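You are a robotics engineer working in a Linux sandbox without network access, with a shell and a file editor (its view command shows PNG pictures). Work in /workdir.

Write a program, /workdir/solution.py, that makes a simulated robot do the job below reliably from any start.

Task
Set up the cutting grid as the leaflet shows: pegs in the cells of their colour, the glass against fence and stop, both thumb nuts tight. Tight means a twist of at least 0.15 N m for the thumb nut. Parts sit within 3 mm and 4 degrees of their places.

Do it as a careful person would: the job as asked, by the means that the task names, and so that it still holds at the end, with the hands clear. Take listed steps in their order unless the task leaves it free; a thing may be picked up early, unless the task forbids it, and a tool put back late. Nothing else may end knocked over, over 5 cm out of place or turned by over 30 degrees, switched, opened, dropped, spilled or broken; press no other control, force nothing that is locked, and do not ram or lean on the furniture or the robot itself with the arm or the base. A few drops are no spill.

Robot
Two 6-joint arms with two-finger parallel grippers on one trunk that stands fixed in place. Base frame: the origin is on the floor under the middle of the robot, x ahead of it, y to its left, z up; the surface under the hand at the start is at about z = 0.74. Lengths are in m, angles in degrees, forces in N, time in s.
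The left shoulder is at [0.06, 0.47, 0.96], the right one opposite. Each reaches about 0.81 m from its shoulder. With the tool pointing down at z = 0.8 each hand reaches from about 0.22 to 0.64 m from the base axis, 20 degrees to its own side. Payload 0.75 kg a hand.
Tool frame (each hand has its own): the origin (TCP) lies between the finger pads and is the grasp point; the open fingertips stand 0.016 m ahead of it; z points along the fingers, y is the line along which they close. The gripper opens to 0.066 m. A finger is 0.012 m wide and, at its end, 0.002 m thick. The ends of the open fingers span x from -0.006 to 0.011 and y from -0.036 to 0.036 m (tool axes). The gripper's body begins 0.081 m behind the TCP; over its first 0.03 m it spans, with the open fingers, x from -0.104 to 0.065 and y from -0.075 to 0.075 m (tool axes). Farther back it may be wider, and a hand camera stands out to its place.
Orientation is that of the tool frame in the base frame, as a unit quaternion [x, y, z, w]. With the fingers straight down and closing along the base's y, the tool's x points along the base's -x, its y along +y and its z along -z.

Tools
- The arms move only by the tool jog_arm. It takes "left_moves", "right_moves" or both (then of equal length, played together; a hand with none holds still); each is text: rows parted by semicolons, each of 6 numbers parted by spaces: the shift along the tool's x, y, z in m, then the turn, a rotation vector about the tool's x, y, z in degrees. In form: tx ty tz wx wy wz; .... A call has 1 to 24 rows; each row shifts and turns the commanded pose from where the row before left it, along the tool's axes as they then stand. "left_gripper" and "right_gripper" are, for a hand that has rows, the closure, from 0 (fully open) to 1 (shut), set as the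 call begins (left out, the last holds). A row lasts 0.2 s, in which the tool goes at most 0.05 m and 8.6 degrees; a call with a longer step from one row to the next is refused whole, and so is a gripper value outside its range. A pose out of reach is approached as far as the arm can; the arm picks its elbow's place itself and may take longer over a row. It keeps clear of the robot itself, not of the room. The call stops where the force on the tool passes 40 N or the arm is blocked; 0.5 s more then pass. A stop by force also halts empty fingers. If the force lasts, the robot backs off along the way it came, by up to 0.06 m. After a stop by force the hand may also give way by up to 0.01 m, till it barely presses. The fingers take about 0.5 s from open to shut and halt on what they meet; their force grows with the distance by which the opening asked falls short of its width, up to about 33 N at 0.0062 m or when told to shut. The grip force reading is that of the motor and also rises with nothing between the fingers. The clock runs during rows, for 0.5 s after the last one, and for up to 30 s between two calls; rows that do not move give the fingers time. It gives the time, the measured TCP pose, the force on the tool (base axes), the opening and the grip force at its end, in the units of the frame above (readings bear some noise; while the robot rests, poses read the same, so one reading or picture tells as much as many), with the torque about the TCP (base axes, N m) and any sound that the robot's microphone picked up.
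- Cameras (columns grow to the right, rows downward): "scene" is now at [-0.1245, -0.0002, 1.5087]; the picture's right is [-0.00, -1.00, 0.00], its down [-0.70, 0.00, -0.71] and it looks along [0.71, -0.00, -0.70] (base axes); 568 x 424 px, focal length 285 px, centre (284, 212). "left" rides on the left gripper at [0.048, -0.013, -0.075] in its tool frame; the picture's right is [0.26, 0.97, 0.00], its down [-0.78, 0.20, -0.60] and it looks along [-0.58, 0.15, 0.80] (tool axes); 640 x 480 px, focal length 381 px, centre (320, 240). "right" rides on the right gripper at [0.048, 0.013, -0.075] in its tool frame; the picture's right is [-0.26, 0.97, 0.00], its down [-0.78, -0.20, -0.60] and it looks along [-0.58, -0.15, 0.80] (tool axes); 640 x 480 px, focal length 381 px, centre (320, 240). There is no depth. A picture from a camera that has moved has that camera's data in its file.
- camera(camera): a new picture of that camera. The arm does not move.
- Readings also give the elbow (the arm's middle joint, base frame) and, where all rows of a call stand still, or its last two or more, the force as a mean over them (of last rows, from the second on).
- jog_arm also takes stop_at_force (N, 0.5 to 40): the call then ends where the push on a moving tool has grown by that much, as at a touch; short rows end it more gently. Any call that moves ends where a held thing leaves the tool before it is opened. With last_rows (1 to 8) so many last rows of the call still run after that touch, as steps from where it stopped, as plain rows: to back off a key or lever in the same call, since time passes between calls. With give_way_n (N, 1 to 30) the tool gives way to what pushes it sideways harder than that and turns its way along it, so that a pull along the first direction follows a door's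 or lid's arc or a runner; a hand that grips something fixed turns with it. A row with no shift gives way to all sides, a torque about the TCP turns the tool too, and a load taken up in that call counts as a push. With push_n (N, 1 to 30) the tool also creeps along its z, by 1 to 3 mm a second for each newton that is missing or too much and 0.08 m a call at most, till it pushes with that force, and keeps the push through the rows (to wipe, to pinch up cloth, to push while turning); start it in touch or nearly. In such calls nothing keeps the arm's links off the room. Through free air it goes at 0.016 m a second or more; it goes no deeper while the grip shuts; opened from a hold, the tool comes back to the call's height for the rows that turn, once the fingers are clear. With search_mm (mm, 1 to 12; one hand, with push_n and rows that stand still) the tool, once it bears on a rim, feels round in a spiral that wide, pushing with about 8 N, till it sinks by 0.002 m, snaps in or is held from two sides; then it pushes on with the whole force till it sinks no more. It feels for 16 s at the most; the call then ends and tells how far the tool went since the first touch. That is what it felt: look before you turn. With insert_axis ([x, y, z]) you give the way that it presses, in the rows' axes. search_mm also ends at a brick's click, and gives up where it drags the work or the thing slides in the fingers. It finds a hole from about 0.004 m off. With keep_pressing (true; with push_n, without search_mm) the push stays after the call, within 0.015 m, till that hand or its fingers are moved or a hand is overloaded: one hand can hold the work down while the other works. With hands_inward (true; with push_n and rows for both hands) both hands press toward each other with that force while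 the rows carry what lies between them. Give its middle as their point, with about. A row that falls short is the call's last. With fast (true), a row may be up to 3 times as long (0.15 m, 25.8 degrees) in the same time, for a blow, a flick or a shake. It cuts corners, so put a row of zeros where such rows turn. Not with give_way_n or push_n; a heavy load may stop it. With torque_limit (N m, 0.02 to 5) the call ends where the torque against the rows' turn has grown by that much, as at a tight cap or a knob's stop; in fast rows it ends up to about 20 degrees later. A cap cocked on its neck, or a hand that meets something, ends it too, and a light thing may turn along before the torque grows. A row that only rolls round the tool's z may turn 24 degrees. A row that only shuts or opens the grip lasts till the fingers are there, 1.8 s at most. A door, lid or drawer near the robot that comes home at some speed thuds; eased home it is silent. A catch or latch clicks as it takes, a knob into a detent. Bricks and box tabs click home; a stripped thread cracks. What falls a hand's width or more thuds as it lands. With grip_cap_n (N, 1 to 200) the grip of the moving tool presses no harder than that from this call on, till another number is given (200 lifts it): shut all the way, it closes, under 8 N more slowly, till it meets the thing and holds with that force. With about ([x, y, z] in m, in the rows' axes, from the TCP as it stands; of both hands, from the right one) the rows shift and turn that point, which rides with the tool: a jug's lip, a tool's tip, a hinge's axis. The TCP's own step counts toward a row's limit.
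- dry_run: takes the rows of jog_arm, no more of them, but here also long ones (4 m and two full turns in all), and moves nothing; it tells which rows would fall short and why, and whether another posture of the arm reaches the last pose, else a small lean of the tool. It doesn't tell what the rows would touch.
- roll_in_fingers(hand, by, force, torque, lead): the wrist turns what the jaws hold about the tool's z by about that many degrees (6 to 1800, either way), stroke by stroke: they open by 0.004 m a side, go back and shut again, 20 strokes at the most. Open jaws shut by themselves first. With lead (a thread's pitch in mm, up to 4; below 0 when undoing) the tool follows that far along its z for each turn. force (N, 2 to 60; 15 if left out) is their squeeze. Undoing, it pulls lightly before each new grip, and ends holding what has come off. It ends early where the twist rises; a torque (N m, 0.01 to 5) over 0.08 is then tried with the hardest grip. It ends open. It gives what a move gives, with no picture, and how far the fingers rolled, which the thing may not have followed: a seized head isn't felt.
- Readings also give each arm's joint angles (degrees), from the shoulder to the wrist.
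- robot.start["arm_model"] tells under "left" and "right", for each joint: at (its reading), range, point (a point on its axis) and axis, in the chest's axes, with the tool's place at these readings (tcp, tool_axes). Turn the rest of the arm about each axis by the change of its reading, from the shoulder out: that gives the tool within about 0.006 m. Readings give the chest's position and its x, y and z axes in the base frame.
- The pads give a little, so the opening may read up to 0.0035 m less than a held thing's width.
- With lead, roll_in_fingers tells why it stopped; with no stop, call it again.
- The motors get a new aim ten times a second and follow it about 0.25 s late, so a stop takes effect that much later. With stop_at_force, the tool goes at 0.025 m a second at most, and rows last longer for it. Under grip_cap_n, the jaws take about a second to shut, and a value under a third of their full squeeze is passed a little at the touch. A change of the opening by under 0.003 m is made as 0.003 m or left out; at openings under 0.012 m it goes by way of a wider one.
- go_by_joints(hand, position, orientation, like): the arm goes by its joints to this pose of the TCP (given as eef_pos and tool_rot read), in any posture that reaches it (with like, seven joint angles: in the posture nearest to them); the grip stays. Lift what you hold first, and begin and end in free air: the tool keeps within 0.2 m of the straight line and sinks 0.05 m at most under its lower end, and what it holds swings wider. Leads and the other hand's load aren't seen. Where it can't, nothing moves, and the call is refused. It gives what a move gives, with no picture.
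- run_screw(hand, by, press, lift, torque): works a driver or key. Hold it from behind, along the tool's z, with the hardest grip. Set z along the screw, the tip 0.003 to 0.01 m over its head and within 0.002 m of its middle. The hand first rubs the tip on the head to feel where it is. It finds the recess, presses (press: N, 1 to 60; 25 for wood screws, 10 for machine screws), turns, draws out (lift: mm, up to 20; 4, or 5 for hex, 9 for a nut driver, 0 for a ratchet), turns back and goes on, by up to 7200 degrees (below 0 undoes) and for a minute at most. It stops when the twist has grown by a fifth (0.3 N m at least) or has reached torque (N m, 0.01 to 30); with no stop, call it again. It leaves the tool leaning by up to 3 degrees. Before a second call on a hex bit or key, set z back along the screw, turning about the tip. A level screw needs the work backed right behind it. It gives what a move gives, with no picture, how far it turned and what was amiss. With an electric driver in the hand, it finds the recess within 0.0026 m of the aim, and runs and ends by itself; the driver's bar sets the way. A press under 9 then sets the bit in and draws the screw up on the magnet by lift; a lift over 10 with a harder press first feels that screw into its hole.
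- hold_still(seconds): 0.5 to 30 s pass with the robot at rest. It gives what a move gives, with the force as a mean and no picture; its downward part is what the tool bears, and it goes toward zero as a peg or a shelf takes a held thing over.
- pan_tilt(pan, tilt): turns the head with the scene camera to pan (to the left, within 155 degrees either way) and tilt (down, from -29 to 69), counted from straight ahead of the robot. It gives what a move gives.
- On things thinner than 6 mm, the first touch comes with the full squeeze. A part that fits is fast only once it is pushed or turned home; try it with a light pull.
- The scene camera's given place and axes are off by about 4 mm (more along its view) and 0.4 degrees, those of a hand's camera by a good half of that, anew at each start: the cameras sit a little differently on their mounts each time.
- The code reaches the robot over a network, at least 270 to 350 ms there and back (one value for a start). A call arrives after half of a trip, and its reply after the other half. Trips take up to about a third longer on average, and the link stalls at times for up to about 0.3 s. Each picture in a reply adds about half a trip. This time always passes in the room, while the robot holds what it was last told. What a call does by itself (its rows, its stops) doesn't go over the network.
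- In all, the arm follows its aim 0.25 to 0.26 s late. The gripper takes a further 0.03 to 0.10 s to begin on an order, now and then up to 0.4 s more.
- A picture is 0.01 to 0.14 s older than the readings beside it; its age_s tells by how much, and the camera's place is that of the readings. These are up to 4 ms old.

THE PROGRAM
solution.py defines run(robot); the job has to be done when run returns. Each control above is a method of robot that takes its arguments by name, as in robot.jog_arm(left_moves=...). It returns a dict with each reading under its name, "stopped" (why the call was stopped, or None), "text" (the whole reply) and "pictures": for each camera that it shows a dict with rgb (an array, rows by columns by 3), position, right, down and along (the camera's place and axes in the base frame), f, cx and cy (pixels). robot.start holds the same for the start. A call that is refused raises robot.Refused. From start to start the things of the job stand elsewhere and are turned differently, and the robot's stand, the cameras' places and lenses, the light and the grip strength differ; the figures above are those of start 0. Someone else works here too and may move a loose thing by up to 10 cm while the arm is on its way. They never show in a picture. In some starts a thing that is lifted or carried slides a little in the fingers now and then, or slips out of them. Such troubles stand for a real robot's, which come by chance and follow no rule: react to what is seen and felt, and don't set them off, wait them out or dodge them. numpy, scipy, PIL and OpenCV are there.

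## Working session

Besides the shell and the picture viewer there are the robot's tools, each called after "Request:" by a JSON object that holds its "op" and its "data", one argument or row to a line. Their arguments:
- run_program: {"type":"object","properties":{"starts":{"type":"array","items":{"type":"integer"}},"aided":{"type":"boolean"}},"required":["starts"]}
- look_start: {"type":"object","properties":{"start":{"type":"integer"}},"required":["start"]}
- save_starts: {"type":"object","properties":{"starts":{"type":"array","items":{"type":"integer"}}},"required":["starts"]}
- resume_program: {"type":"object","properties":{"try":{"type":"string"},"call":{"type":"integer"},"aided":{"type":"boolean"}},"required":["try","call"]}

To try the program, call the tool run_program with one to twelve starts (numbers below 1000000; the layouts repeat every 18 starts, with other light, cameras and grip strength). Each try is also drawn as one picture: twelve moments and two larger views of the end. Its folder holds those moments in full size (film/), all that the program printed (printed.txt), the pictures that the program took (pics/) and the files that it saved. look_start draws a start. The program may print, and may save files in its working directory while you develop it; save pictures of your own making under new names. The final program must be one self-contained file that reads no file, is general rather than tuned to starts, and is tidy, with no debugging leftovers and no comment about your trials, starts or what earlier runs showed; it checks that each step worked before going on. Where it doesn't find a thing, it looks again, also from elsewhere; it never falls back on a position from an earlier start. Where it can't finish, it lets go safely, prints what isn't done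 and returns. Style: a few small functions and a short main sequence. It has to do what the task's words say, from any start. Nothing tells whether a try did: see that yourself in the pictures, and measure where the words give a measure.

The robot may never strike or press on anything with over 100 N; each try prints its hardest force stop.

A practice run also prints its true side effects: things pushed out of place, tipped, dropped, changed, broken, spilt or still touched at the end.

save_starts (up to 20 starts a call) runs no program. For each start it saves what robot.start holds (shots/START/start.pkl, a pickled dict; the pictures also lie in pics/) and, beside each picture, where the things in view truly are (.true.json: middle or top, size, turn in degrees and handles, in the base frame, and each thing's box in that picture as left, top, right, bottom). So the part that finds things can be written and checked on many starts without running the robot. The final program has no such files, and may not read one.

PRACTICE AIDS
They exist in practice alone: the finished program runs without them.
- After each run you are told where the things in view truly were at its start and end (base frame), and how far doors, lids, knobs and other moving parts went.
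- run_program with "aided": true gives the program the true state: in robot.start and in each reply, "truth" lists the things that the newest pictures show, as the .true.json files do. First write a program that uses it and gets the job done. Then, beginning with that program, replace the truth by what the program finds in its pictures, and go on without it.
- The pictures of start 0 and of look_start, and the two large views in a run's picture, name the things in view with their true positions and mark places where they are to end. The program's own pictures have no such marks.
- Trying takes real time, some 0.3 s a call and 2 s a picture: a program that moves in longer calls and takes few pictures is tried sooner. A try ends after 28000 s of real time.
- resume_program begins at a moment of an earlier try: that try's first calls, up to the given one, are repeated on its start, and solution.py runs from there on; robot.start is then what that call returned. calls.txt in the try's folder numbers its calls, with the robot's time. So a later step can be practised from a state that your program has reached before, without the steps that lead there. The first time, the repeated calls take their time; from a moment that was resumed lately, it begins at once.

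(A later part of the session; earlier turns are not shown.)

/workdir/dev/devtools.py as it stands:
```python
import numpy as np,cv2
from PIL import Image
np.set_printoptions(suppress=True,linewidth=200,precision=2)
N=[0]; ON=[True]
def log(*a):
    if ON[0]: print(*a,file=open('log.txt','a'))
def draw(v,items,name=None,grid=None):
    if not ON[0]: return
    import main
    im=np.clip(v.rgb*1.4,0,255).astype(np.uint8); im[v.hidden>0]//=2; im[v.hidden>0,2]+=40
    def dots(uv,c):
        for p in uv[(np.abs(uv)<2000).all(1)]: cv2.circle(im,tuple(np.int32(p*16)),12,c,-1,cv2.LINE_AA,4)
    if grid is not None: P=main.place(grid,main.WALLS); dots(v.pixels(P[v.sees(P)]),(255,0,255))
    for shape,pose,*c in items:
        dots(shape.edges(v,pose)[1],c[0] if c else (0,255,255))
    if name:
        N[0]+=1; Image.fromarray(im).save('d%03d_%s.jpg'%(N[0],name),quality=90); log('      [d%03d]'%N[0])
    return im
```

View /workdir/dev/v.png

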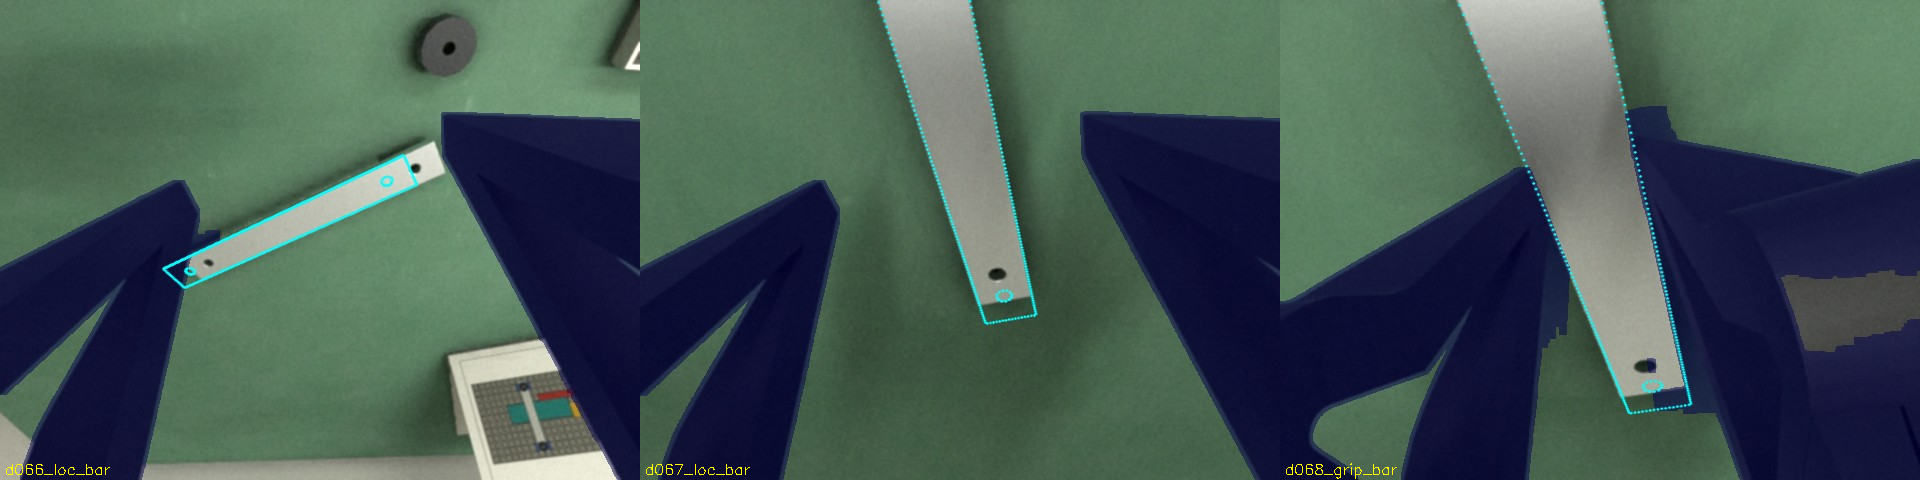

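```bash
cd /workdir/dev; cat build.sh; wc -l src/*; cat src/a_base.py src/b_arm.py src/c_view.py
```

```text
#!/bin/bash
# builds dev/main.py (with #DEV lines); "final" also writes a clean /workdir/solution.py
cd /workdir/dev; cat src/*.py > main.py
if [ "$1" = final ]; then grep -v '#DEV$' main.py > /workdir/solution.py; fi
   87 src/a_base.py
  178 src/b_arm.py
  102 src/c_view.py
   97 src/d_grid.py
  112 src/e_parts.py
   77 src/f_cal.py
  162 src/g_hand.py
   55 src/h_drag.py
  156 src/i_fit.py
  123 src/j_scene.py
  191 src/k_plan.py
 1340 total
"""Set up the glass cutting grid as its leaflet shows.

Both arms first calibrate themselves on the grid's lattice. Each part is then found by
the scene camera, measured by a hand camera, measured again in the fingers and steered
onto its place. Poses are 4x4 matrices; lengths are in m and angles in radians.
"""
import itertools

import cv2
import numpy as np
from scipy.ndimage import map_coordinates
from scipy.optimize import least_squares
from scipy.spatial.transform import Rotation

MM, DEG = 0.001, np.pi / 180
UP = np.array([0.0, 0.0, 1.0])
TABLE = 0.74
from devtools import log, draw  #DEV


class Trouble(Exception):
    """A step did not work out; the scene has to be looked at again."""


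# ---------------------------------------------------------------- geometry

def frame(position=(0, 0, 0), rotation=np.eye(3)):
    pose = np.eye(4)
    pose[:3, :3], pose[:3, 3] = rotation, position
    return pose


def spin(axis, angle):
    """Rotation matrix about axis 0, 1 or 2."""
    c, s, i, j = np.cos(angle), np.sin(angle), (axis + 1) % 3, (axis + 2) % 3
    matrix = np.eye(3)
    matrix[i, i], matrix[i, j], matrix[j, i], matrix[j, j] = c, -s, s, c
    return matrix


def flat(x, y, z, yaw=0.0):
    return frame((x, y, z), spin(2, yaw))


def nudge(step):
    """Pose from a shift and a rotation vector."""
    return frame(step[:3], cv2.Rodrigues(np.array(step[3:], float))[0])


def inverse(pose):
    return frame(-pose[:3, :3].T @ pose[:3, 3], pose[:3, :3].T)


def gap(a, b):
    """Shift and rotation vector that lead from pose b to pose a, in base axes."""
    return np.r_[a[:3, 3] - b[:3, 3], Rotation.from_matrix(a[:3, :3] @ b[:3, :3].T).as_rotvec()]


def place(pose, points):
    return np.asarray(points) @ pose[:3, :3].T + pose[:3, 3]


def shifted(pose, shift):
    return frame(pose[:3, 3] + shift, pose[:3, :3])


def yaw_of(pose):
    return np.arctan2(pose[1, 0], pose[0, 0])


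def wrap(angle, period=2 * np.pi):
    return (angle + period / 2) % period - period / 2


def norm(vector):
    return np.linalg.norm(vector, axis=-1)


def pointing(heading, pitch=0.0):
    """Tool orientation: camera facing the heading, fingers leaning that way by pitch."""
    return spin(2, heading) @ spin(1, np.pi - pitch)


def corners(low, high):
    return np.array(list(itertools.product(*zip(low, high))), float)


# ---------------------------------------------------------------- arms

TIP = 0.016                                              # fingertips ahead of the TCP
HEEL, TOE = 0.009, -0.005                                 # their two corners along the tool's x
OPEN = 0.066
DOWN = frame(rotation=pointing(0))
NEAREST = 0.24                                           # x at which the gripper meets the robot's deck
LENS = np.array([47.7, -12.5, -75.0]) * MM               # the left hand's camera in its tool frame
PLAY = np.array([[-0.12, -2.0, -0.6, -0.1, -0.12, -0.15],   # command minus joint angle at
                 [0.12, -0.1, 0.0, 0.1, 0.12, 0.15]]) * DEG   # which a joint moves down / up
SLACK = np.array([0.03, 0.04, 0.05, 0.1, 0.1, 0.15]) * DEG   # errors not worth a correction


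class Arm:
    """One arm: kinematics, calibration and moves that make up for joint friction."""

    def __init__(self, robot, side):
        self.robot, self.side = robot, side
        self.sign = 1 if side == "left" else -1
        model = robot.start["arm_model"][side]
        points = np.array(model["point"] + [model["tcp"]])[[1, 3, 5, 7]]
        self.shoulder = points[0] + robot.start["chest position"]
        self.links = norm(np.diff(points, axis=0))
        self.offsets, self.mount = np.zeros(6), np.eye(4)
        picture = robot.start["pictures"][side]
        self.read(robot.start)
        tool, camera = self.forward(self.q), camera_pose(picture)
        self.lens = frame(LENS * [1, self.sign, 1], tool[:3, :3].T @ camera[:3, :3])
        self.bias = gap(camera, tool @ self.lens)[:3]
        self.white = white_level(picture)
        self.aim, self.play, self.held, self.parked = self.q.copy(), PLAY.copy(), None, False

    def forward(self, q):
        upper = spin(2, q[0]) @ spin(1, q[1])
        fore = upper @ spin(1, q[2])
        hand = fore @ spin(2, q[3]) @ spin(1, q[4]) @ spin(2, q[5])
        return frame(self.shoulder + self.links @ [upper[:, 2], fore[:, 2], hand[:, 2]], hand)

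    def joints(self, pose):
        upper, fore, hand = self.links
        x, y, z = wrist = pose[:3, 3] - hand * pose[:3, 2] - self.shoulder
        elbow = np.arccos(np.clip((wrist @ wrist - upper**2 - fore**2) / (2 * upper * fore), -1, 1))
        lift = np.arctan2(np.hypot(x, y), z) - np.arctan2(fore * np.sin(elbow), upper + fore * np.cos(elbow))
        waist = np.arctan2(y, x)
        r = (spin(2, waist) @ spin(1, lift + elbow)).T @ pose[:3, :3]
        return np.array([waist, lift, elbow, np.arctan2(r[1, 2], r[0, 2]),
                         np.arccos(np.clip(r[2, 2], -1, 1)), np.arctan2(r[2, 1], -r[2, 0])])

    def ease(self, pose):
        """Angle by which the tightest joint stays inside its useful range."""
        q = self.joints(pose) - self.offsets
        room = place(self.forward(q), (0, 0, -0.1))[0] - NEAREST
        return min(q[2] - 22 * DEG, 140 * DEG - q[2], 75 * DEG - abs(q[3]),
                   q[4] - 20 * DEG, 115 * DEG - q[4], 160 * DEG - abs(q[5]), 15 * room)

    def bearing(self, point):
        return np.arctan2(point[1] - self.shoulder[1], point[0] - self.shoulder[0])

    @property
    def pose(self):
        return self.forward(self.q + self.offsets)

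    def read(self, reply):
        rotation = Rotation.from_quat(reply[self.side + "_tool_rot"]).as_matrix()
        self.q = self.joints(frame(reply[self.side + "_eef_pos"], rotation))
        self.force = np.array(reply[self.side + "_wrist_force"])
        self.width = reply[self.side + "_width"]
        self.twist = reply[self.side + "_ft_torque"][2]
        self.posture = list(reply[self.side + "_joint angles"])

    def jog(self, path, **options):
        """Command these joint vectors, one row each. False if the arm was stopped."""
        poses, self.parked = [self.forward(q) for q in [self.aim, *path]], False
        steps = [gap(inverse(a) @ b, np.eye(4)) for a, b in zip(poses, poses[1:])]
        rows = [" ".join(f"{v:.6f}" for v in (*s[:3], *s[3:] / DEG)) for s in steps]
        for first in range(0, len(rows), 24):
            reply = self.robot.jog_arm(**{self.side + "_moves": ";".join(rows[first:first + 24])}, **options)
            self.read(reply)
            print(self.side, len(rows), 'aim', (np.array(path[-1]) / DEG).round(2), 'lag', ((path[-1] - self.q) / DEG).round(2), (self.pose[:3, 3] / MM).round(1), self.force, self.twist, self.width, options, reply['stopped'], reply['text'][reply['text'].index('head pan'):].split('\n')[1:], file=open('jog.txt', 'a'))  #DEV
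            if reply["stopped"] or "out of reach" in reply["text"]:
                self.aim = self.q.copy()
                return False
        self.aim = np.array(path[-1])
        return True

    def line(self, first, last, step):
        """Joint vectors that take the TCP straight from first to last, within the arm's reach."""
        begin, end = self.forward(first)[:3, 3], self.forward(last)[:3, 3]
        turn = np.abs(last - first)
        angle = min(turn.sum(), turn[[0, 3, 5]].sum() + abs((last - first)[[1, 2, 4]].sum()) + turn[4])
        count = int(max(norm(end - begin) / step, angle / (7.5 * DEG))) + 1
        path = []
        for share in np.arange(1, count) / count:
            pose = self.forward(first + share * (last - first))
            pose[:3, 3] = begin + share * (end - begin)
            wrist = pose[:3, 3] - self.links[2] * pose[:3, 2] - self.shoulder
            excess = max(norm(wrist) - 0.99 * self.links[:2].sum(), 0)
            path.append(self.joints(shifted(pose, -excess * wrist * [1, 1, 0] / norm(wrist[:2]))))
        return path + [last]

    def move(self, pose, step=0.035, **options):
        """One straight move, each joint commanded as far ahead as its friction needs."""
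        before, goal = self.q, self.joints(pose) - self.offsets
        way, lag = goal - before, self.aim - before
        low, high = self.play + np.outer([0.12, -0.12], self.play[1] - self.play[0])
        lead = np.where(way > 0, np.maximum(high, lag), np.minimum(low, lag))
        lead = np.where(np.abs(way) > 1.5 * DEG, np.where(way > 0, self.play[1], self.play[0]), lead)
        first, aim = (np.where(np.abs(way) > SLACK, q + lead, self.aim) for q in (before, goal))
        if not self.jog(self.line(self.aim, first, 0.03) + self.line(first, aim, step) + [aim] * 2, **options):
            return False
        for j in (1, 2):
            if abs(way[j]) > 1.5 * DEG and abs(self.q[j] - goal[j]) < 1.2 * DEG:
                self.play[int(way[j] > 0), j] += 0.7 * (goal[j] - self.q[j])
        return True

    def slopes(self):
        """Change of the fingertips' x, y, z and yaw with each joint."""
        tips = [self.forward(self.q + 1e-4 * row) @ frame((0, 0, TIP)) for row in np.eye(7, 6)]
        return np.array([gap(tip, tips[6])[[0, 1, 2, 5]] for tip in tips[:6]]).T / 1e-4

    def sink(self, depth, aside=(0, 0, 0)):
        """Command the fingertips down and aside (x, y, yaw), sparing the sticky waist and elbow."""
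        slopes, step = self.slopes(), np.zeros(6)
        step[[1, 3, 4, 5]] = np.linalg.solve(slopes[:, [1, 3, 4, 5]], np.insert(np.float64(aside), 2, -depth))
        if depth >= 0 and step[1] < SLACK[1]:
            step[1], step[3:] = 0, np.linalg.solve(slopes[[0, 1, 3], 3:], aside)
        first = self.aim.copy()
        if step[1] > 0:
            first[1] = max(first[1], self.q[1] + self.play[1, 1] - 0.25 * DEG)
        self.jog([first] + self.line(first, first + step, 0.003) + [first + step] * 2)

    def trim(self, pose):
        """A small step toward a pose that is no higher than the tool."""
        miss = gap(pose @ frame((0, 0, TIP)), self.pose @ frame((0, 0, TIP)))
        self.sink(max(-miss[2], 0), miss[[0, 1, 5]])

    def circle(self, first, last, twist, depth=0.0):
        """Wrist spiral between these radii, twisting to and fro and sinking by that depth."""
        share = np.arange(1, 22) / 21
        angles, radii = share * 6 * np.pi, first + share * (last - first)
        steps = np.c_[radii * np.cos(angles), radii * np.sin(angles), -depth * share, twist * np.sin(angles * 1.4)]
        steps = np.r_[steps, [(0, 0, -depth, 0)] * 2]
        path, slopes = np.tile(self.aim, (len(steps), 1)), self.slopes()
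        path[:, [1, 3, 4, 5]] += np.linalg.solve(slopes[:, [1, 3, 4, 5]], steps.T).T
        self.jog(list(path))

    def reset(self, pose):
        """Go to a pose by an absolute order, so that the command is known exactly again."""
        self.aim = self.joints(pose) - self.offsets
        order = self.forward(self.aim)
        self.read(self.robot.go_by_joints(hand=self.side, position=order[:3, 3].tolist(), like=self.posture,
                                          orientation=Rotation.from_matrix(order[:3, :3]).as_quat().tolist()))

    def go(self, pose, within=0.004, tries=6, **options):
        """Move through free air and correct until the TCP is that close."""
        for _ in range(tries):
            if not self.move(pose, **options):
                raise Trouble(f"the {self.side} arm was stopped on its way")
            miss = gap(pose, self.pose)
            if norm(miss[:3]) < within and norm(miss[3:]) < max(within * 6, 0.3 * DEG):
                break

    def grip(self, width, rows=4, **options):
        closure = float(np.clip(1 - width / OPEN, 0, 1))
        self.jog([self.aim] * rows, **{self.side + "_gripper": closure}, **options)

    def roll(self, angle, step=22 * DEG, wait=0, **options):
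        """Turn the last joint alone to this angle. False if the twist stopped it."""
        angles = np.linspace(self.aim[5], angle, int(abs(angle - self.aim[5]) / step) + 2)[1:]
        return self.jog([self.aim] * wait + [np.r_[self.aim[:5], a] for a in angles], **options)

    def look(self):
        picture = self.robot.camera(camera=self.side)["pictures"][self.side]
        q = self.joints(shifted(camera_pose(picture), -self.bias) @ inverse(self.lens))
        self.q, tool = q, self.forward(q + self.offsets)
        return View(picture, tool @ self.lens @ self.mount, self.white, tool, self.width)


# ---------------------------------------------------------------- pictures

PALETTE = {"table": (-0.27, -0.18), "grey": (0, 0), "wood": (0.28, -0.36), "red": (0.9, -0.09),
           "yellow": (0.15, -0.9), "blue": (-0.37, 0.54), "teal": (-1.0, 0)}   # log R/G and log B/G
FINGER = np.r_[corners((-6, 0, 16), (11, 6, 16)), corners((-15, 0, -70), (25, 36, -36))] * MM


def camera_pose(picture):
    axes = np.c_[picture["right"], picture["down"], picture["along"]]
    return frame(picture["position"], Rotation.from_matrix(axes).as_matrix())


def white_level(picture):
    """Log colour that a grey as bright as the green table has in this camera."""
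    level = np.log(cv2.GaussianBlur(np.float32(picture["rgb"]), (0, 0), 1) + 8).reshape(-1, 3)
    green = (level[:, 1] - level[:, [0, 2]].max(1)) * (level[:, 1] > 4)
    return np.median(level[green > max(0.08, np.quantile(green, 0.97) / 2)], 0) - np.insert(PALETTE["table"], 1, 0)


class View:
    """A picture with the pose of its camera and a mask of what the fingers hide."""

    def __init__(self, picture, camera, white, tool=None, width=0):
        self.rgb = cv2.GaussianBlur(np.float32(picture["rgb"]), (0, 0), 0.7 if tool is not None else 0.4)
        self.focal, self.centre = picture["f"], np.array([picture["cx"], picture["cy"]]) - 0.5
        self.camera, self.tool = camera, tool
        level = np.float32(np.log(self.rgb + 8) - white)
        self.light, tint = level.mean(2), level[..., ::2] - level[..., 1:2]
        self.unlike = {name: norm(tint - np.float32(value)) for name, value in PALETTE.items()}
        self.hidden = np.zeros(self.light.shape, np.uint8)
        if tool is not None:
            fingers = [place(tool, (FINGER + [0, width / 2, 0]) * [1, side, 1]) for side in (1, -1)]
            near = cv2.dilate(self.cover(fingers), np.ones((25, 25)))
            dull = self.like("grey") + self.like("table") + self.like("wood") > 0.5
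            dark = cv2.morphologyEx(np.uint8(dull & (self.light < -0.4)), cv2.MORPH_CLOSE, np.ones((3, 3)))
            self.hidden = cv2.dilate(cv2.morphologyEx(dark, cv2.MORPH_OPEN, np.ones((7, 7))) & near, np.ones((7, 7)))

    def like(self, colour):
        """Map from 0 to 1 of how surely each pixel has this colour."""
        rival = np.min([far for name, far in self.unlike.items() if name != colour], 0)
        return np.clip(0.5 + 4 * (rival - self.unlike[colour]), 0, 1)

    def pixels(self, points):
        local = place(inverse(self.camera), points)
        return self.focal * local[..., :2] / np.maximum(local[..., 2:], 0.002) + self.centre

    def ground(self, uv, height):
        """Points at this height that these pixels show."""
        rays = np.c_[(uv - self.centre) / self.focal, np.ones(len(uv))] @ self.camera[:3, :3].T
        return self.camera[:3, 3] + rays * (height - self.camera[2, 3]) / np.minimum(rays[:, 2:], -1e-3)

    def cover(self, solids):
        """Mask of the pixels that these convex solids cover."""
        mask = np.zeros(self.light.shape, np.uint8)
        for points in solids:
            cv2.fillConvexPoly(mask, cv2.convexHull(np.int32(self.pixels(points) * 16)), 1, shift=4)
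        return mask

    def sample(self, image, points):
        return pick(image, self.pixels(points))

    def clear(self, uv):
        inside = (uv > 3).all(-1) & (uv < np.array(self.hidden.shape[::-1]) - 4).all(-1)
        return inside & (pick(self.hidden, uv, 0) == 0)

    def sees(self, points):
        return self.clear(self.pixels(points))

    def rates(self, pose, points, directions):
        """Picture normals of edges of a model, and their pixel shift per nudge of its pose."""
        local = place(inverse(self.camera) @ pose, points)
        rotation = (inverse(self.camera) @ pose)[:3, :3]
        plane = np.cross(local, directions @ rotation.T)
        plane /= np.maximum(norm(plane[:, :2]), 1e-9)[:, None]
        pull = self.focal / local[:, 2:] * plane @ rotation
        return plane[:, :2], np.c_[pull, np.cross(points, pull)]


def pick(image, uv, order=1):
    if image.ndim == 3:
        return np.stack([pick(image[..., k], uv, order) for k in range(image.shape[2])], -1)
    return map_coordinates(image, [uv[..., 1], uv[..., 0]], order=order, mode="nearest")


def peak(response, offsets):
    """Place and height of the maximum in each row, between the samples."""
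    k = np.clip(response.argmax(1), 1, len(offsets) - 2)
    left, top, right = (response[np.arange(len(k)), k + d] for d in (-1, 0, 1))
    between = np.clip((left - right) / np.minimum(2 * (left - 2 * top + right), -1e-9), -1, 1)
    return offsets[k] + between * (offsets[1] - offsets[0]), top * (top >= np.maximum(left, right))


def robust_step(rates, shifts, weights, scale, stiffness, home):
    """Nudge that explains most of the pixel shifts, held by springs toward the nudge home."""
    step = np.zeros(6)
    for width in (1, 1, 0.6, 0.4, 0.4):
        w = weights / (1 + ((shifts - rates @ step) / np.maximum(scale * width, 0.5))**2)**2
        step = np.linalg.solve(rates.T @ (rates * w[:, None]) + np.diag(stiffness),
                               rates.T @ (w * shifts) + stiffness * home)
    return step
```

```bash
cd /workdir/dev; cat src/d_grid.py src/e_parts.py src/f_cal.py
```

```text
# ---------------------------------------------------------------- the grid

PITCH, WALL, COLUMNS, ROWS = 0.018, 0.002, 16, 12
DECK = TABLE + 0.016                                     # the grid's frame lies on its top
GRID_HALF = np.array([COLUMNS, ROWS]) * PITCH / 2 + WALL / 2
MARKED = {"red": [(1, 3), (5, 3)], "yellow": [(1, 5), (1, 6)], "blue": [(7, 1), (8, 1), (7, 10), (8, 10)]}


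def cell(i, j):
    return np.stack(np.broadcast_arrays((i - (COLUMNS - 1) / 2) * PITCH, (j - (ROWS - 1) / 2) * PITCH, 0.0), -1)


def wall_points():
    """Points on the middle of the walls' tops, with the direction of their wall."""
    rows = [(*cell(i + a, j + b), *direction)
            for along in (-0.22, 0, 0.22)
            for a, b, direction in ((-0.5, along, (0, 1, 0)), (along, -0.5, (1, 0, 0)))
            for i in range(COLUMNS + direction[1]) for j in range(ROWS + direction[0])]
    return np.array(rows)[:, :3], np.array(rows)[:, 3:]


WALLS, WALL_WAYS = wall_points()


def snap_to_walls(view, pose, chosen, reach, guess, stiffness):
    """One fitting step of the chosen wall points to bright bands in the picture."""
    points, ways = WALLS[chosen], WALL_WAYS[chosen]
    across = np.cross(ways, UP)
    rates = view.rates(pose, points, ways)[1]
    scale = np.sum(rates[:, :3] * across, 1)
    offsets, blur = np.linspace(-reach, reach, 25), np.maximum(0.4 * MM, 1 / np.abs(scale))[:, None]

    def level(shift):
        return view.sample(view.light, place(pose, points[:, None] + across[:, None] * (offsets + shift)[..., None]))

    rise, fall = (np.maximum(level(s * (WALL / 2 - blur)) - level(s * (WALL / 2 + blur)), 0) for s in (-1, 1))
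    shifts, strength = peak(np.sqrt(rise * fall), offsets)
    step = robust_step(rates, shifts * scale, strength > 0.12, np.abs(scale) * reach / 2,
                       stiffness, gap(inverse(pose) @ guess, np.eye(4)))
    return pose @ nudge(step), (strength > 0.12) & (np.abs(shifts * scale - rates @ step) < 0.8)


def match_cells(view, pose, clear, most):
    """Shift the lattice by whole cells so that its outline and colours fit; also the misfit.

    A seated peg hides its cell, but shows the same colour a little higher.
    """
    i, j = np.mgrid[-3:COLUMNS + 3, -3:ROWS + 3]
    points = place(pose, cell(i, j))
    seen, table = clear(points), view.sample(view.like("table"), points) > 0.4
    low, high = ({colour: view.sees(p) & (view.sample(view.like(colour), p) > 0.4) for colour in MARKED}
                 for p in (points, points + 0.013 * UP))

    def misfit(shift, doubt):
        a, b = i - shift[0], j - shift[1]
        within = (a >= 0) & (a < COLUMNS) & (b >= 0) & (b < ROWS)
        marks = [(colour, (a == m) & (b == n)) for colour in MARKED for m, n in MARKED[colour]]
        wrong = sum(4 * (at & seen & ~low[colour]).sum() for colour, at in marks) + (seen & table & within).sum()
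        right = sum((at & (low[colour] | high[colour])).sum() for colour, at in marks)
        return wrong + doubt * (0.3 * (seen & ~table & ~within).sum() + norm(shift) - 2 * right)

    shift = min(itertools.product(range(-most, most + 1), repeat=2), key=lambda s: misfit(s, 1))
    return pose @ flat(shift[0] * PITCH, shift[1] * PITCH, 0), misfit(shift, 0)


def fit_grid(view, guess, solids=(), cells=0, near=False):
    """The grid's pose from the lattice that these solids leave in sight; None if it doesn't fit.

    The guess may be off by so many whole cells; a near one is trusted for height and tilt.
    """
    covered = cv2.dilate(view.cover(solids), np.ones((9, 9)))

    def clear(points):
        return view.sees(points) & (pick(covered, view.pixels(points), 0) == 0)

    seen = clear(place(guess, WALLS))
    if seen.sum() < 40:
        return None
    uv = view.pixels(place(guess, WALLS[seen]))
    seed = WALLS[seen][norm(uv - np.median(uv, 0)).argmin()]
    distance = norm(WALLS - seed)
    patch = WALLS[seen & (distance < 0.05)]
    span = np.arange(-9, 9, 1.5) * MM
    tried = [guess @ flat(*seed + [x, y, 0], turn * DEG) @ frame(-seed)
             for x in span for y in span for turn in ((-2, 0, 2) if near else (-6, -3, 0, 3, 6))]
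    pose = tried[view.sample(view.light, np.array([place(t, patch) for t in tried])).mean(1).argmax()]
    springs = np.array([1e4, 1e4, 1e6, 4e4, 4e4, 4e3] if near else [1e4] * 3 + [4e3] * 3)
    for radius, reach in ((45, 4), (60, 4), (80, 4), (110, 4), (150, 4), (400, 3), (400, 2)):
        chosen = clear(place(pose, WALLS)) & (distance < radius * MM)
        pose, good = snap_to_walls(view, pose, chosen, reach * MM, guess, springs)
    pose, misfit = match_cells(view, pose, clear, cells)
    for reach in (2, 1.2, 1):
        pose, good = snap_to_walls(view, pose, clear(place(pose, WALLS)), reach * MM, pose, springs / 100)
    log('   grid fit', good.sum(), len(good), 'misfit', round(misfit, 1), (gap(pose, guess) / ([MM] * 3 + [DEG] * 3)).round(1))  #DEV
    return pose if good.sum() > 30 and good.mean() > 0.6 and misfit < 7 else None


# ---------------------------------------------------------------- the parts

def box(length, width, low, high, x=0):
    return np.array([(1, 1), (-1, 1), (-1, -1), (1, -1)]) * [length / 2, width / 2] + [x, 0], low, high


def disc(diameter, low, high, x=0):
    angles = (np.arange(12) + 0.5) * 30 * DEG
    return np.c_[np.cos(angles), np.sin(angles)] * diameter / 2 + [x, 0], low, high


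class Shape:
    """Upright prisms in mm, the origin under their middle: their edges, and what else they hide."""

    def __init__(self, colour, prisms, holes=(), extras=(), rounding=0.8):
        self.colour, self.rounding = colour, rounding * MM
        self.solids = [np.array([(*p, z) for p in ring for z in (low, high)]) * MM
                       for ring, low, high in (*prisms, *extras)]
        self.size = np.ptp(np.concatenate(self.solids), axis=0)
        rows = []
        for k, (ring, low, high) in enumerate([*prisms, *((ring[::-1], low, high) for ring, low, high in holes)]):
            ring = np.c_[ring, np.zeros(len(ring))]
            sides = np.cross(np.roll(ring, -1, 0) - ring, UP)
            sides /= norm(sides)[:, None]
            for a, b, side, before in zip(ring, np.roll(ring, -1, 0), sides, np.roll(sides, 1, 0)):
                for p, q, other in ((a + high * UP, b + high * UP, UP), (a + low * UP, b + low * UP, -UP),
                                    (a + low * UP, a + high * UP, before)):
                    count = int(norm(q - p) / 1.5 + 0.5)
                    rows += [(*(p + (q - p) * (n + 0.5) / count) * MM, *side, *other, high - low < 1, k >= len(prisms))
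                             for n in range(count)]
        rows = np.array(rows)
        self.points, self.faces = rows[:, :3], rows[:, 3:9].reshape(-1, 2, 3)
        self.flat, self.hole = rows[:, 9] > 0, rows[:, 10] > 0

    def edges(self, view, pose):
        """The outline: model points, their pixels, normals pointing off the part, and rates.

        Edges of faces that are seen nearly edge-on are left out: such faces mirror the room.
        """
        sight = place(inverse(pose), view.camera[:3, 3]) - self.points
        facing = np.einsum("nkd,nd->nk", self.faces, sight) / norm(sight)[:, None]
        normals, rates = view.rates(pose, self.points, np.cross(self.faces[:, 0], self.faces[:, 1]))
        outward = np.sign(np.sum(rates[:, :3] * self.faces[np.arange(len(facing)), facing.argmin(1)], 1))[:, None]
        normals, rates, uv = normals * outward, rates * outward, view.pixels(place(pose, self.points))
        covered = pick(view.cover([place(pose, solid) for solid in self.solids]), uv + 2.5 * normals, 0) > 0
        rim = (facing.max(1) > GRAZING) & ((facing.min(1) < 0) | self.flat) & (self.hole | ~covered)
        keep = rim & (sight @ pose[:3, :3].T @ view.camera[:3, 2] < -0.02)
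        inset = self.rounding * (np.abs(facing).sum(1) / np.maximum(norm(facing), 1e-6) - 1) * norm(rates[:, :3])
        return self.points[keep], (uv - normals * inset[:, None])[keep], normals[keep], rates[keep]


GRAZING = 0.25
PEG = 15.2
SHAPES = {
    "stop": Shape("yellow", [box(40, 18, 10, 26), box(PEG, PEG, 1, 10, -9), box(PEG, PEG, 1, 10, 9)]),
    "fence": Shape("red", [box(100, 18, 10, 24), box(PEG, PEG, 1, 10, -36), box(PEG, PEG, 1, 10, 36)]),
    "foot": Shape("blue", [box(40, 22, 10, 22), box(PEG, PEG, 1, 10, -9), box(PEG, PEG, 1, 10, 9)], extras=[disc(6, 22, 35)]),
    "glass": Shape("teal", [box(170, 50, 0, 3)], rounding=0),
    "bar": Shape("grey", [box(194, 24, 13.9, 14)], holes=[disc(7, 13.9, 14, -81), disc(7, 13.9, 14, 81)], rounding=0),
    "nut": Shape("grey", [disc(28, 4, 16)], holes=[disc(6.5, 15.9, 16)]),
}


def search(view, shape, like, poses, shifts, margin=2 * MM):
    """Of these poses, each with these shifts, the one whose outline best parts like from unlike."""
    best, found = -1, poses[0]
    for pose in poses:
        points, _, normals, rates = shape.edges(view, pose)
        chosen = slice(None, None, max(len(points) // 60, 1))
        uv = view.pixels(place(pose, points[chosen]) + shifts[:, None])
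        across = normals[chosen] * np.maximum(margin * norm(rates[chosen, :3]), 1)[:, None]
        seen = view.clear(uv)
        contrast = pick(like, uv - across) - pick(like, uv + across)
        scores = np.sum(contrast * seen, 1) / np.maximum(seen.sum(1), 0.5 * len(across) + 1)
        if scores.max() > best:
            best, found = scores.max(), shifted(pose, shifts[scores.argmax()])
    return found, best


def find_edges(view, colour, uv, normals, reach):
    """For each pixel: how far along its normal the colour ends, and whether it does so there."""
    like, offsets, ahead = view.like(colour), np.arange(-reach, reach + 0.1, 0.5), normals[:, None]
    uv = uv[:, None] + ahead * offsets[:, None]
    inner, outer = pick(view.rgb, uv - ahead), pick(view.rgb, uv + ahead)
    strength = (norm(inner - outer) / (norm(inner + outer) + 60) * pick(like, uv - 3 * ahead)
                * (1 - 0.8 * pick(like, uv + 3 * ahead)))
    shifts, strength = peak(strength, offsets)
    return shifts, strength > 0.012


def refine(view, shape, guess, slack):
    """Fit the outline, each freedom held within about its slack; also the share that fits."""
    pose = guess
    for reach in (10, 10, 7, 5, 3, 3, 2, 2):
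        _, uv, normals, rates = shape.edges(view, pose)
        shifts, found = find_edges(view, shape.colour, uv, normals, reach)
        found &= view.clear(uv + normals * shifts[:, None])
        step = robust_step(rates, shifts, found, reach / 1.5, 100 / np.square(slack), gap(inverse(pose) @ guess, np.eye(4)))
        pose = pose @ nudge(step)
    seen = view.clear(uv)
    return pose, np.sum(seen & found & (np.abs(shifts - rates @ step) < 1.2)) / max(seen.sum(), 25)


def find_hole(view, nut):
    """Middle of the dark hole in the top of a nut that is near this pose, and how dark it is."""
    spots = lattice(0.005, 0.0002) + 0.016 * UP
    ring = np.c_[disc(2, 0, 0)[0], np.zeros(12)]
    depth = sum(sign * view.sample(view.light, place(nut, spots[:, None] + radius * MM * ring)).mean(1) / 2
                for radius, sign in ((2.2, -1), (2.9, -1), (3.6, 1), (4.3, 1)))
    return place(nut, spots[depth.argmax()]), depth.max()


# ---------------------------------------------------------------- calibration

TRAVEL = TABLE + 0.10                                    # TCP height between places


def solve_calibration(arms, shots, grid):
    """Joint offsets, camera mounts and grid pose that explain the shots; also the worst miss."""
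    spread = np.r_[np.tile(np.r_[[3 * DEG] * 6, 2 * MM, 2 * MM, 4 * MM, [0.3 * DEG] * 3], 2), 0.02, 0.02, 0.1]

    def misses(x):
        values = x * spread
        for arm, own in zip(arms, values[:24].reshape(2, 12)):
            arm.offsets, arm.mount = own[:6], nudge(own[6:])
        pose = grid @ flat(*values[24:26], 0, values[26])
        errors = [gap(pose @ seen @ inverse(arm.lens @ arm.mount), arm.forward(q + arm.offsets))
                  for arm, q, seen in shots]
        return np.array(errors) / ([0.5 * MM] * 3 + [0.1 * DEG] * 3), pose

    best = least_squares(lambda x: np.r_[misses(x)[0].ravel(), x], np.zeros(27), method="lm").x
    errors, pose = misses(best)
    return pose, np.abs(errors).max()


def viewpoint(arm, target, height=TABLE + 0.14, turn=0.0, pitch=0.0):
    """A reachable tool pose at that height whose camera looks at the target, or near it."""
    rotation = pointing(arm.bearing(target) + turn, pitch)
    lens = frame(rotation=rotation) @ arm.lens
    depth = (target[2] - height - lens[2, 3]) / lens[2, 2]
    pose = frame(target - depth * lens[:3, 2] - lens[:3, 3], rotation)
    back = (arm.shoulder - pose[:3, 3]) * [1, 1, 0]
    for _ in range(30):
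        if arm.joints(pose)[2] > 35 * DEG:
            break
        pose = shifted(pose, 0.01 * back / norm(back))
    return shifted(pose, (max(NEAREST + 0.02 - place(pose, (0, 0, -0.1))[0], 0), 0, 0))


def rise(arm):
    """Up to travel height."""
    if arm.pose[2, 3] < TRAVEL - 0.01:
        arm.move(shifted(arm.pose, (TRAVEL - arm.pose[2, 3]) * UP), step=0.02)


def park(arm):
    """Out of the way of the head's camera and of the other arm."""
    if not arm.parked:
        pose = frame((0.27, arm.sign * 0.56, 1.0), pointing(0))
        rise(arm)
        arm.go(pose, within=1)
        arm.reset(pose)
        arm.parked = True


def calibrate(arms, grid):
    """Look at the grid from many postures with each arm; the grid's pose."""
    shots = []
    for arm in arms:
        arm.offsets, arm.mount = np.zeros(6), np.eye(4)
    for arm in arms:
        missed = 0
        for height, turn, pitch in ((0.95, 0, 0), (0.93, -35, -15), (0.88, -70, 0), (0.86, -30, 20), (0.85, 0, 0),
                                    (0.86, 0, 25), (0.86, 35, 15), (0.88, 70, -5), (0.88, 20, -20)):
            arm.go(viewpoint(arm, grid[:3, 3], height, arm.sign * turn * DEG, pitch * DEG), within=1)
            view = arm.look()
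            pose = fit_grid(view, grid, cells=3)
            draw(view, [], 'cal', pose) if pose is None else None  #DEV
            worst, missed = 0, missed + (pose is None)
            if pose is not None:
                shots.append((arm, arm.q, inverse(pose) @ view.camera))
                grid, worst = solve_calibration(arms, shots, grid)
                log('  cal', arm.side, round(worst, 1), (arm.offsets / DEG).round(2), grid[:2, 3].round(4), round(yaw_of(grid) / DEG, 2))  #DEV
            if worst > 6 or missed > 2:
                raise Trouble("the pictures of the grid do not agree")
        park(arm)
    return grid
```

```bash
cd /workdir/dev; cat src/g_hand.py src/h_drag.py
```

```text
# ---------------------------------------------------------------- handling parts

TIPS = {"stop": 13.5 * MM, "fence": 13 * MM, "foot": 12.5 * MM, "glass": -0.7 * MM, "bar": 5 * MM, "nut": 5.5 * MM}
FLATS = 0.0262                                           # a nut gripped off its flats reads narrower
UNITS = np.array([MM] * 3 + [DEG] * 3)


def lattice(radius, step):
    span = np.arange(-radius, radius + step / 2, step)
    return np.array([(x, y, 0) for x in span for y in span])


def locate(view, kind, guesses, radius, turn):
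    """Pose of a part that stands upright near one of these guesses, at its height."""
    shape, fits = SHAPES[kind], []
    for guess in guesses:
        poses = [guess @ flat(0, 0, 0, a * turn) for a in np.linspace(-1, 1, 7 + 6 * int(turn > 20 * DEG))]
        pose, contrast = search(view, shape, view.like(shape.colour), poses, lattice(radius, radius / 12))
        fits.append((*refine(view, shape, pose, np.array([30, 30, 0.05, 0.05, 0.05, 300]) * UNITS), contrast))
    pose, share, contrast = max(fits, key=lambda fit: fit[1])
    log('  locate', kind, round(contrast, 2), round(share, 2), gap(pose, guess) / UNITS); draw(view, [(shape, pose)], 'loc_' + kind)  #DEV
    if contrast < 0.3 or share < 0.4:
        raise Trouble(f"the {kind} is not where it was seen")
    return pose


class Held:
    """A part that the fingers have just closed on: they centre it and turn it square."""

    def __init__(self, arm, kind, pose):
        self.arm, self.kind, self.shape, self.width = arm, kind, SHAPES[kind], arm.width
        view = arm.look()
        hold = inverse(view.tool) @ pose
        side = hold[:3, np.abs(hold[1, :2]).argmax()]
        square = np.cross(side * np.sign(side[1]), [0, 1, 0]) * (kind != "nut")
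        self.hold = frame((hold[0, 3], 0, hold[2, 3]), nudge(np.r_[0, 0, 0, square])[:3, :3] @ hold[:3, :3])
        self.origin, self.row = view.tool @ self.hold, self.far_end(view, 0, 12)
        log('  gripped', kind, self.width, gap(self.hold, hold) / UNITS, 'row', self.row); draw(view, [(self.shape, self.pose)], 'grip_' + kind)  #DEV

    @property
    def pose(self):
        return self.arm.pose @ self.hold

    def far_end(self, view, around, reach):
        """Picture rows by which the end that points away from the camera lies beyond its place."""
        _, uv, normals, _ = self.shape.edges(view, view.tool @ self.hold)
        end = normals[:, 1] > 0.75
        shifts, found = find_edges(view, self.shape.colour, uv[end] + [0, around], normals[end], reach)
        shifts = shifts[found] / normals[end][found, 1]
        return around + np.median(shifts) if len(shifts) > 0.4 * end.sum() else np.nan

    def in_place(self, view):
        """Whether the part still sits as gripped. A nut is followed by its hole."""
        if self.kind == "nut":
            hole, depth = find_hole(view, view.tool @ self.hold)
            self.hold[0, 3] = place(inverse(view.tool), hole)[0]
            log('  hole', place(inverse(view.tool), hole) / MM, round(depth, 2))  #DEV
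            return depth > 0.2 and abs(self.hold[0, 3]) < 0.004
        log('  in hand', self.kind, self.arm.width, round(self.far_end(view, self.row, 6) - self.row, 2) if self.row == self.row else None)  #DEV
        return np.isnan(self.row) or abs(self.far_end(view, self.row, 6) - self.row) < 4

    def look(self):
        view = self.arm.look()
        if abs(self.arm.width - self.width) > 0.003 or not self.in_place(view):
            draw(view, [(self.shape, self.pose)], 'slid_' + self.kind)  #DEV
            raise Trouble(f"the {self.kind} has slipped in the fingers")
        return view

    def tool_for(self, pose, height=0.0):
        return shifted(pose, height * UP) @ inverse(self.hold)


def grasp_pose(kind, turn, pitch=0.0, along=0.0, roll=0.0):
    """Tool pose in the part's frame, with the fingertips at their height."""
    lift = max(HEEL * np.sin(pitch), TOE * np.sin(pitch))
    return flat(along, 0, TIPS[kind] + lift) @ frame(rotation=pointing(turn, pitch) @ spin(0, roll)) @ frame((0, 0, -TIP))


def span_of(kind, grasp):
    """Width of the part between the fingers."""
    return SHAPES[kind].size[0 if kind != "nut" and abs(grasp[0, 1]) > 0.7 else 1]


def lower(arm, pose, heights):
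    """Settle on a pose from above, in ever finer steps."""
    for height in heights:
        if height > 0.004:
            arm.move(shifted(pose, height * UP), step=0.008)
        else:
            arm.trim(shifted(pose, height * UP))


def gentle_force(arm):
    """Force reading at which the hovering tool would press lightly."""
    return np.clip(arm.force[2], 2, 5) + 3.5


def press(arm, level, force):
    """Sink in small steps until the TCP is at that level or the tool reads that force."""
    for _ in range(12):
        left = arm.pose[2, 3] - level
        if left < 0.3 * MM or arm.force[2] > force:
            return
        arm.sink(np.clip(0.7 * left, MM, 3 * MM))
        log('   press', round((arm.pose[2, 3] - level) / MM, 1), arm.force)  #DEV


def centre_nut(arm):
    """Grip the nut crosswise until two grips in a row have met its flats, which centres it."""
    for _ in range(4):
        on_flats = arm.width > FLATS
        arm.grip(0.036)
        arm.roll(arm.aim[5] - np.sign(arm.aim[5]) * (90 if on_flats else 105) * DEG)
        arm.grip(0, rows=6)
        log('  cross grip', on_flats, arm.width)  #DEV
        if on_flats and arm.width > FLATS:
            return


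def pick_up(arm, kind, pose, grasp):
    """Measure the part from close by, grip it and lift it."""
    width = span_of(kind, grasp)
    arm.go(shifted(pose @ grasp, 0.075 * UP), within=1)
    arm.go(shifted(pose @ grasp, 0.045 * UP), within=0.003)
    pose = locate(arm.look(), kind, [pose], 0.008, 3 * DEG)
    arm.grip(width + 0.018)
    for height in (0.02, 0.012, 0.012):
        lower(arm, pose @ grasp, (height, 0.007, 0.003))
        press(arm, (pose @ grasp)[2, 3] + 0.0005, gentle_force(arm))
        log('  at grasp', gap(arm.pose, pose @ grasp) / UNITS, arm.force)  #DEV
        if np.abs(gap(arm.pose, pose @ grasp)[:3] / [2.5, 2.5, 1.5]).max() < MM:
            break
    arm.grip(0, rows=6)
    if kind == "nut":
        centre_nut(arm)
        pose = frame((*(arm.pose @ frame((0, 0, TIP)))[:2, 3], pose[2, 3]), pose[:3, :3])
    if abs(arm.width - width + 0.001) > 0.003:
        raise Trouble(f"the fingers did not get the {kind}")
    arm.held = Held(arm, kind, pose)
    arm.move(shifted(arm.pose, 0.03 * UP), step=0.01)
    arm.held.look()
    return arm.held


def let_go(arm, room=0.012):
    """Open the fingers a little and lift them off."""
    if arm.width > 0.008:
        arm.grip(min(arm.width + room, OPEN), rows=5)
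    arm.held = None
    rise(arm)
    arm.grip(OPEN)


def set_down(held, pose):
    """Put the part down on this spot."""
    arm = held.arm
    rise(arm)
    arm.go(held.tool_for(pose, 0.05))
    lower(arm, held.tool_for(pose), (0.02, 0.008))
    press(arm, held.tool_for(pose)[2, 3], gentle_force(arm) - 1)
    let_go(arm)


# ---------------------------------------------------------------- sliding the grid

def measure_grid(bench, arm, point=(0, 0, 0), height=TABLE + 0.14):
    """Look at a point of the grid from above and update the grid's pose."""
    rise(arm)
    arm.go(viewpoint(arm, place(bench.grid, point), height), within=1)
    view = arm.look()
    grid = fit_grid(view, bench.grid, bench.solids(), cells=int(not any(point)))
    draw(view, [], 'grid', grid)  #DEV
    if grid is None:
        raise Trouble("the grid is not where it was seen")
    bench.grid = grid
    return view


def follow_grid(bench, view, solids=(), near=False):
    """Update the grid's pose from a close picture. If it is not near, the picture has to confirm it."""
    grid = fit_grid(view, bench.grid, bench.solids() + list(solids), near=near)
    spot = place(inverse(bench.grid), view.tool[:3, 3]) * [1, 1, 0]
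    if grid is not None and norm(place(grid, spot) - place(bench.grid, spot)) < 0.005:
        bench.grid = grid
    elif not near:
        raise Trouble("the grid is not where it was seen")


def wall_grasp(i, j, turn):
    """Tool pose in the grid's frame, leaning so that a corner of each finger dips in beside this cell."""
    return flat(*cell(i, j), turn) @ frame((-0.003, 0, -0.0045), pointing(0, 25 * DEG)) @ frame((-HEEL, 0, -TIP))


def slide_grid(bench, arm, grasp, shift):
    """Take the grid by two of its walls and slide it over the table."""
    measure_grid(bench, arm)
    arm.grip(0.034)
    arm.go(shifted(bench.grid @ grasp, 0.07 * UP), within=1)
    arm.go(shifted(bench.grid @ grasp, 0.035 * UP))
    follow_grid(bench, arm.look())
    pose = bench.grid @ grasp
    lower(arm, pose, (0.02, 0.009))
    press(arm, pose[2, 3], gentle_force(arm))
    log('  in cell', gap(arm.pose, pose) / UNITS, arm.force)  #DEV
    if arm.pose[2, 3] > pose[2, 3] + 0.002:
        raise Trouble("the fingers did not get into the grid")
    arm.grip(0, rows=6)
    if abs(arm.width - PITCH - WALL) > 0.004:
        raise Trouble("the fingers did not get the grid")
    before = arm.pose
    arm.move(shifted(before, shift), step=0.008)
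    log('  slid', arm.width, gap(arm.pose, shifted(before, shift)) / UNITS, arm.force)  #DEV
    moved = arm.pose @ inverse(before) @ bench.grid
    bench.grid = flat(*moved[:2, 3], DECK, yaw_of(moved))
    let_go(arm, 0.01)
```

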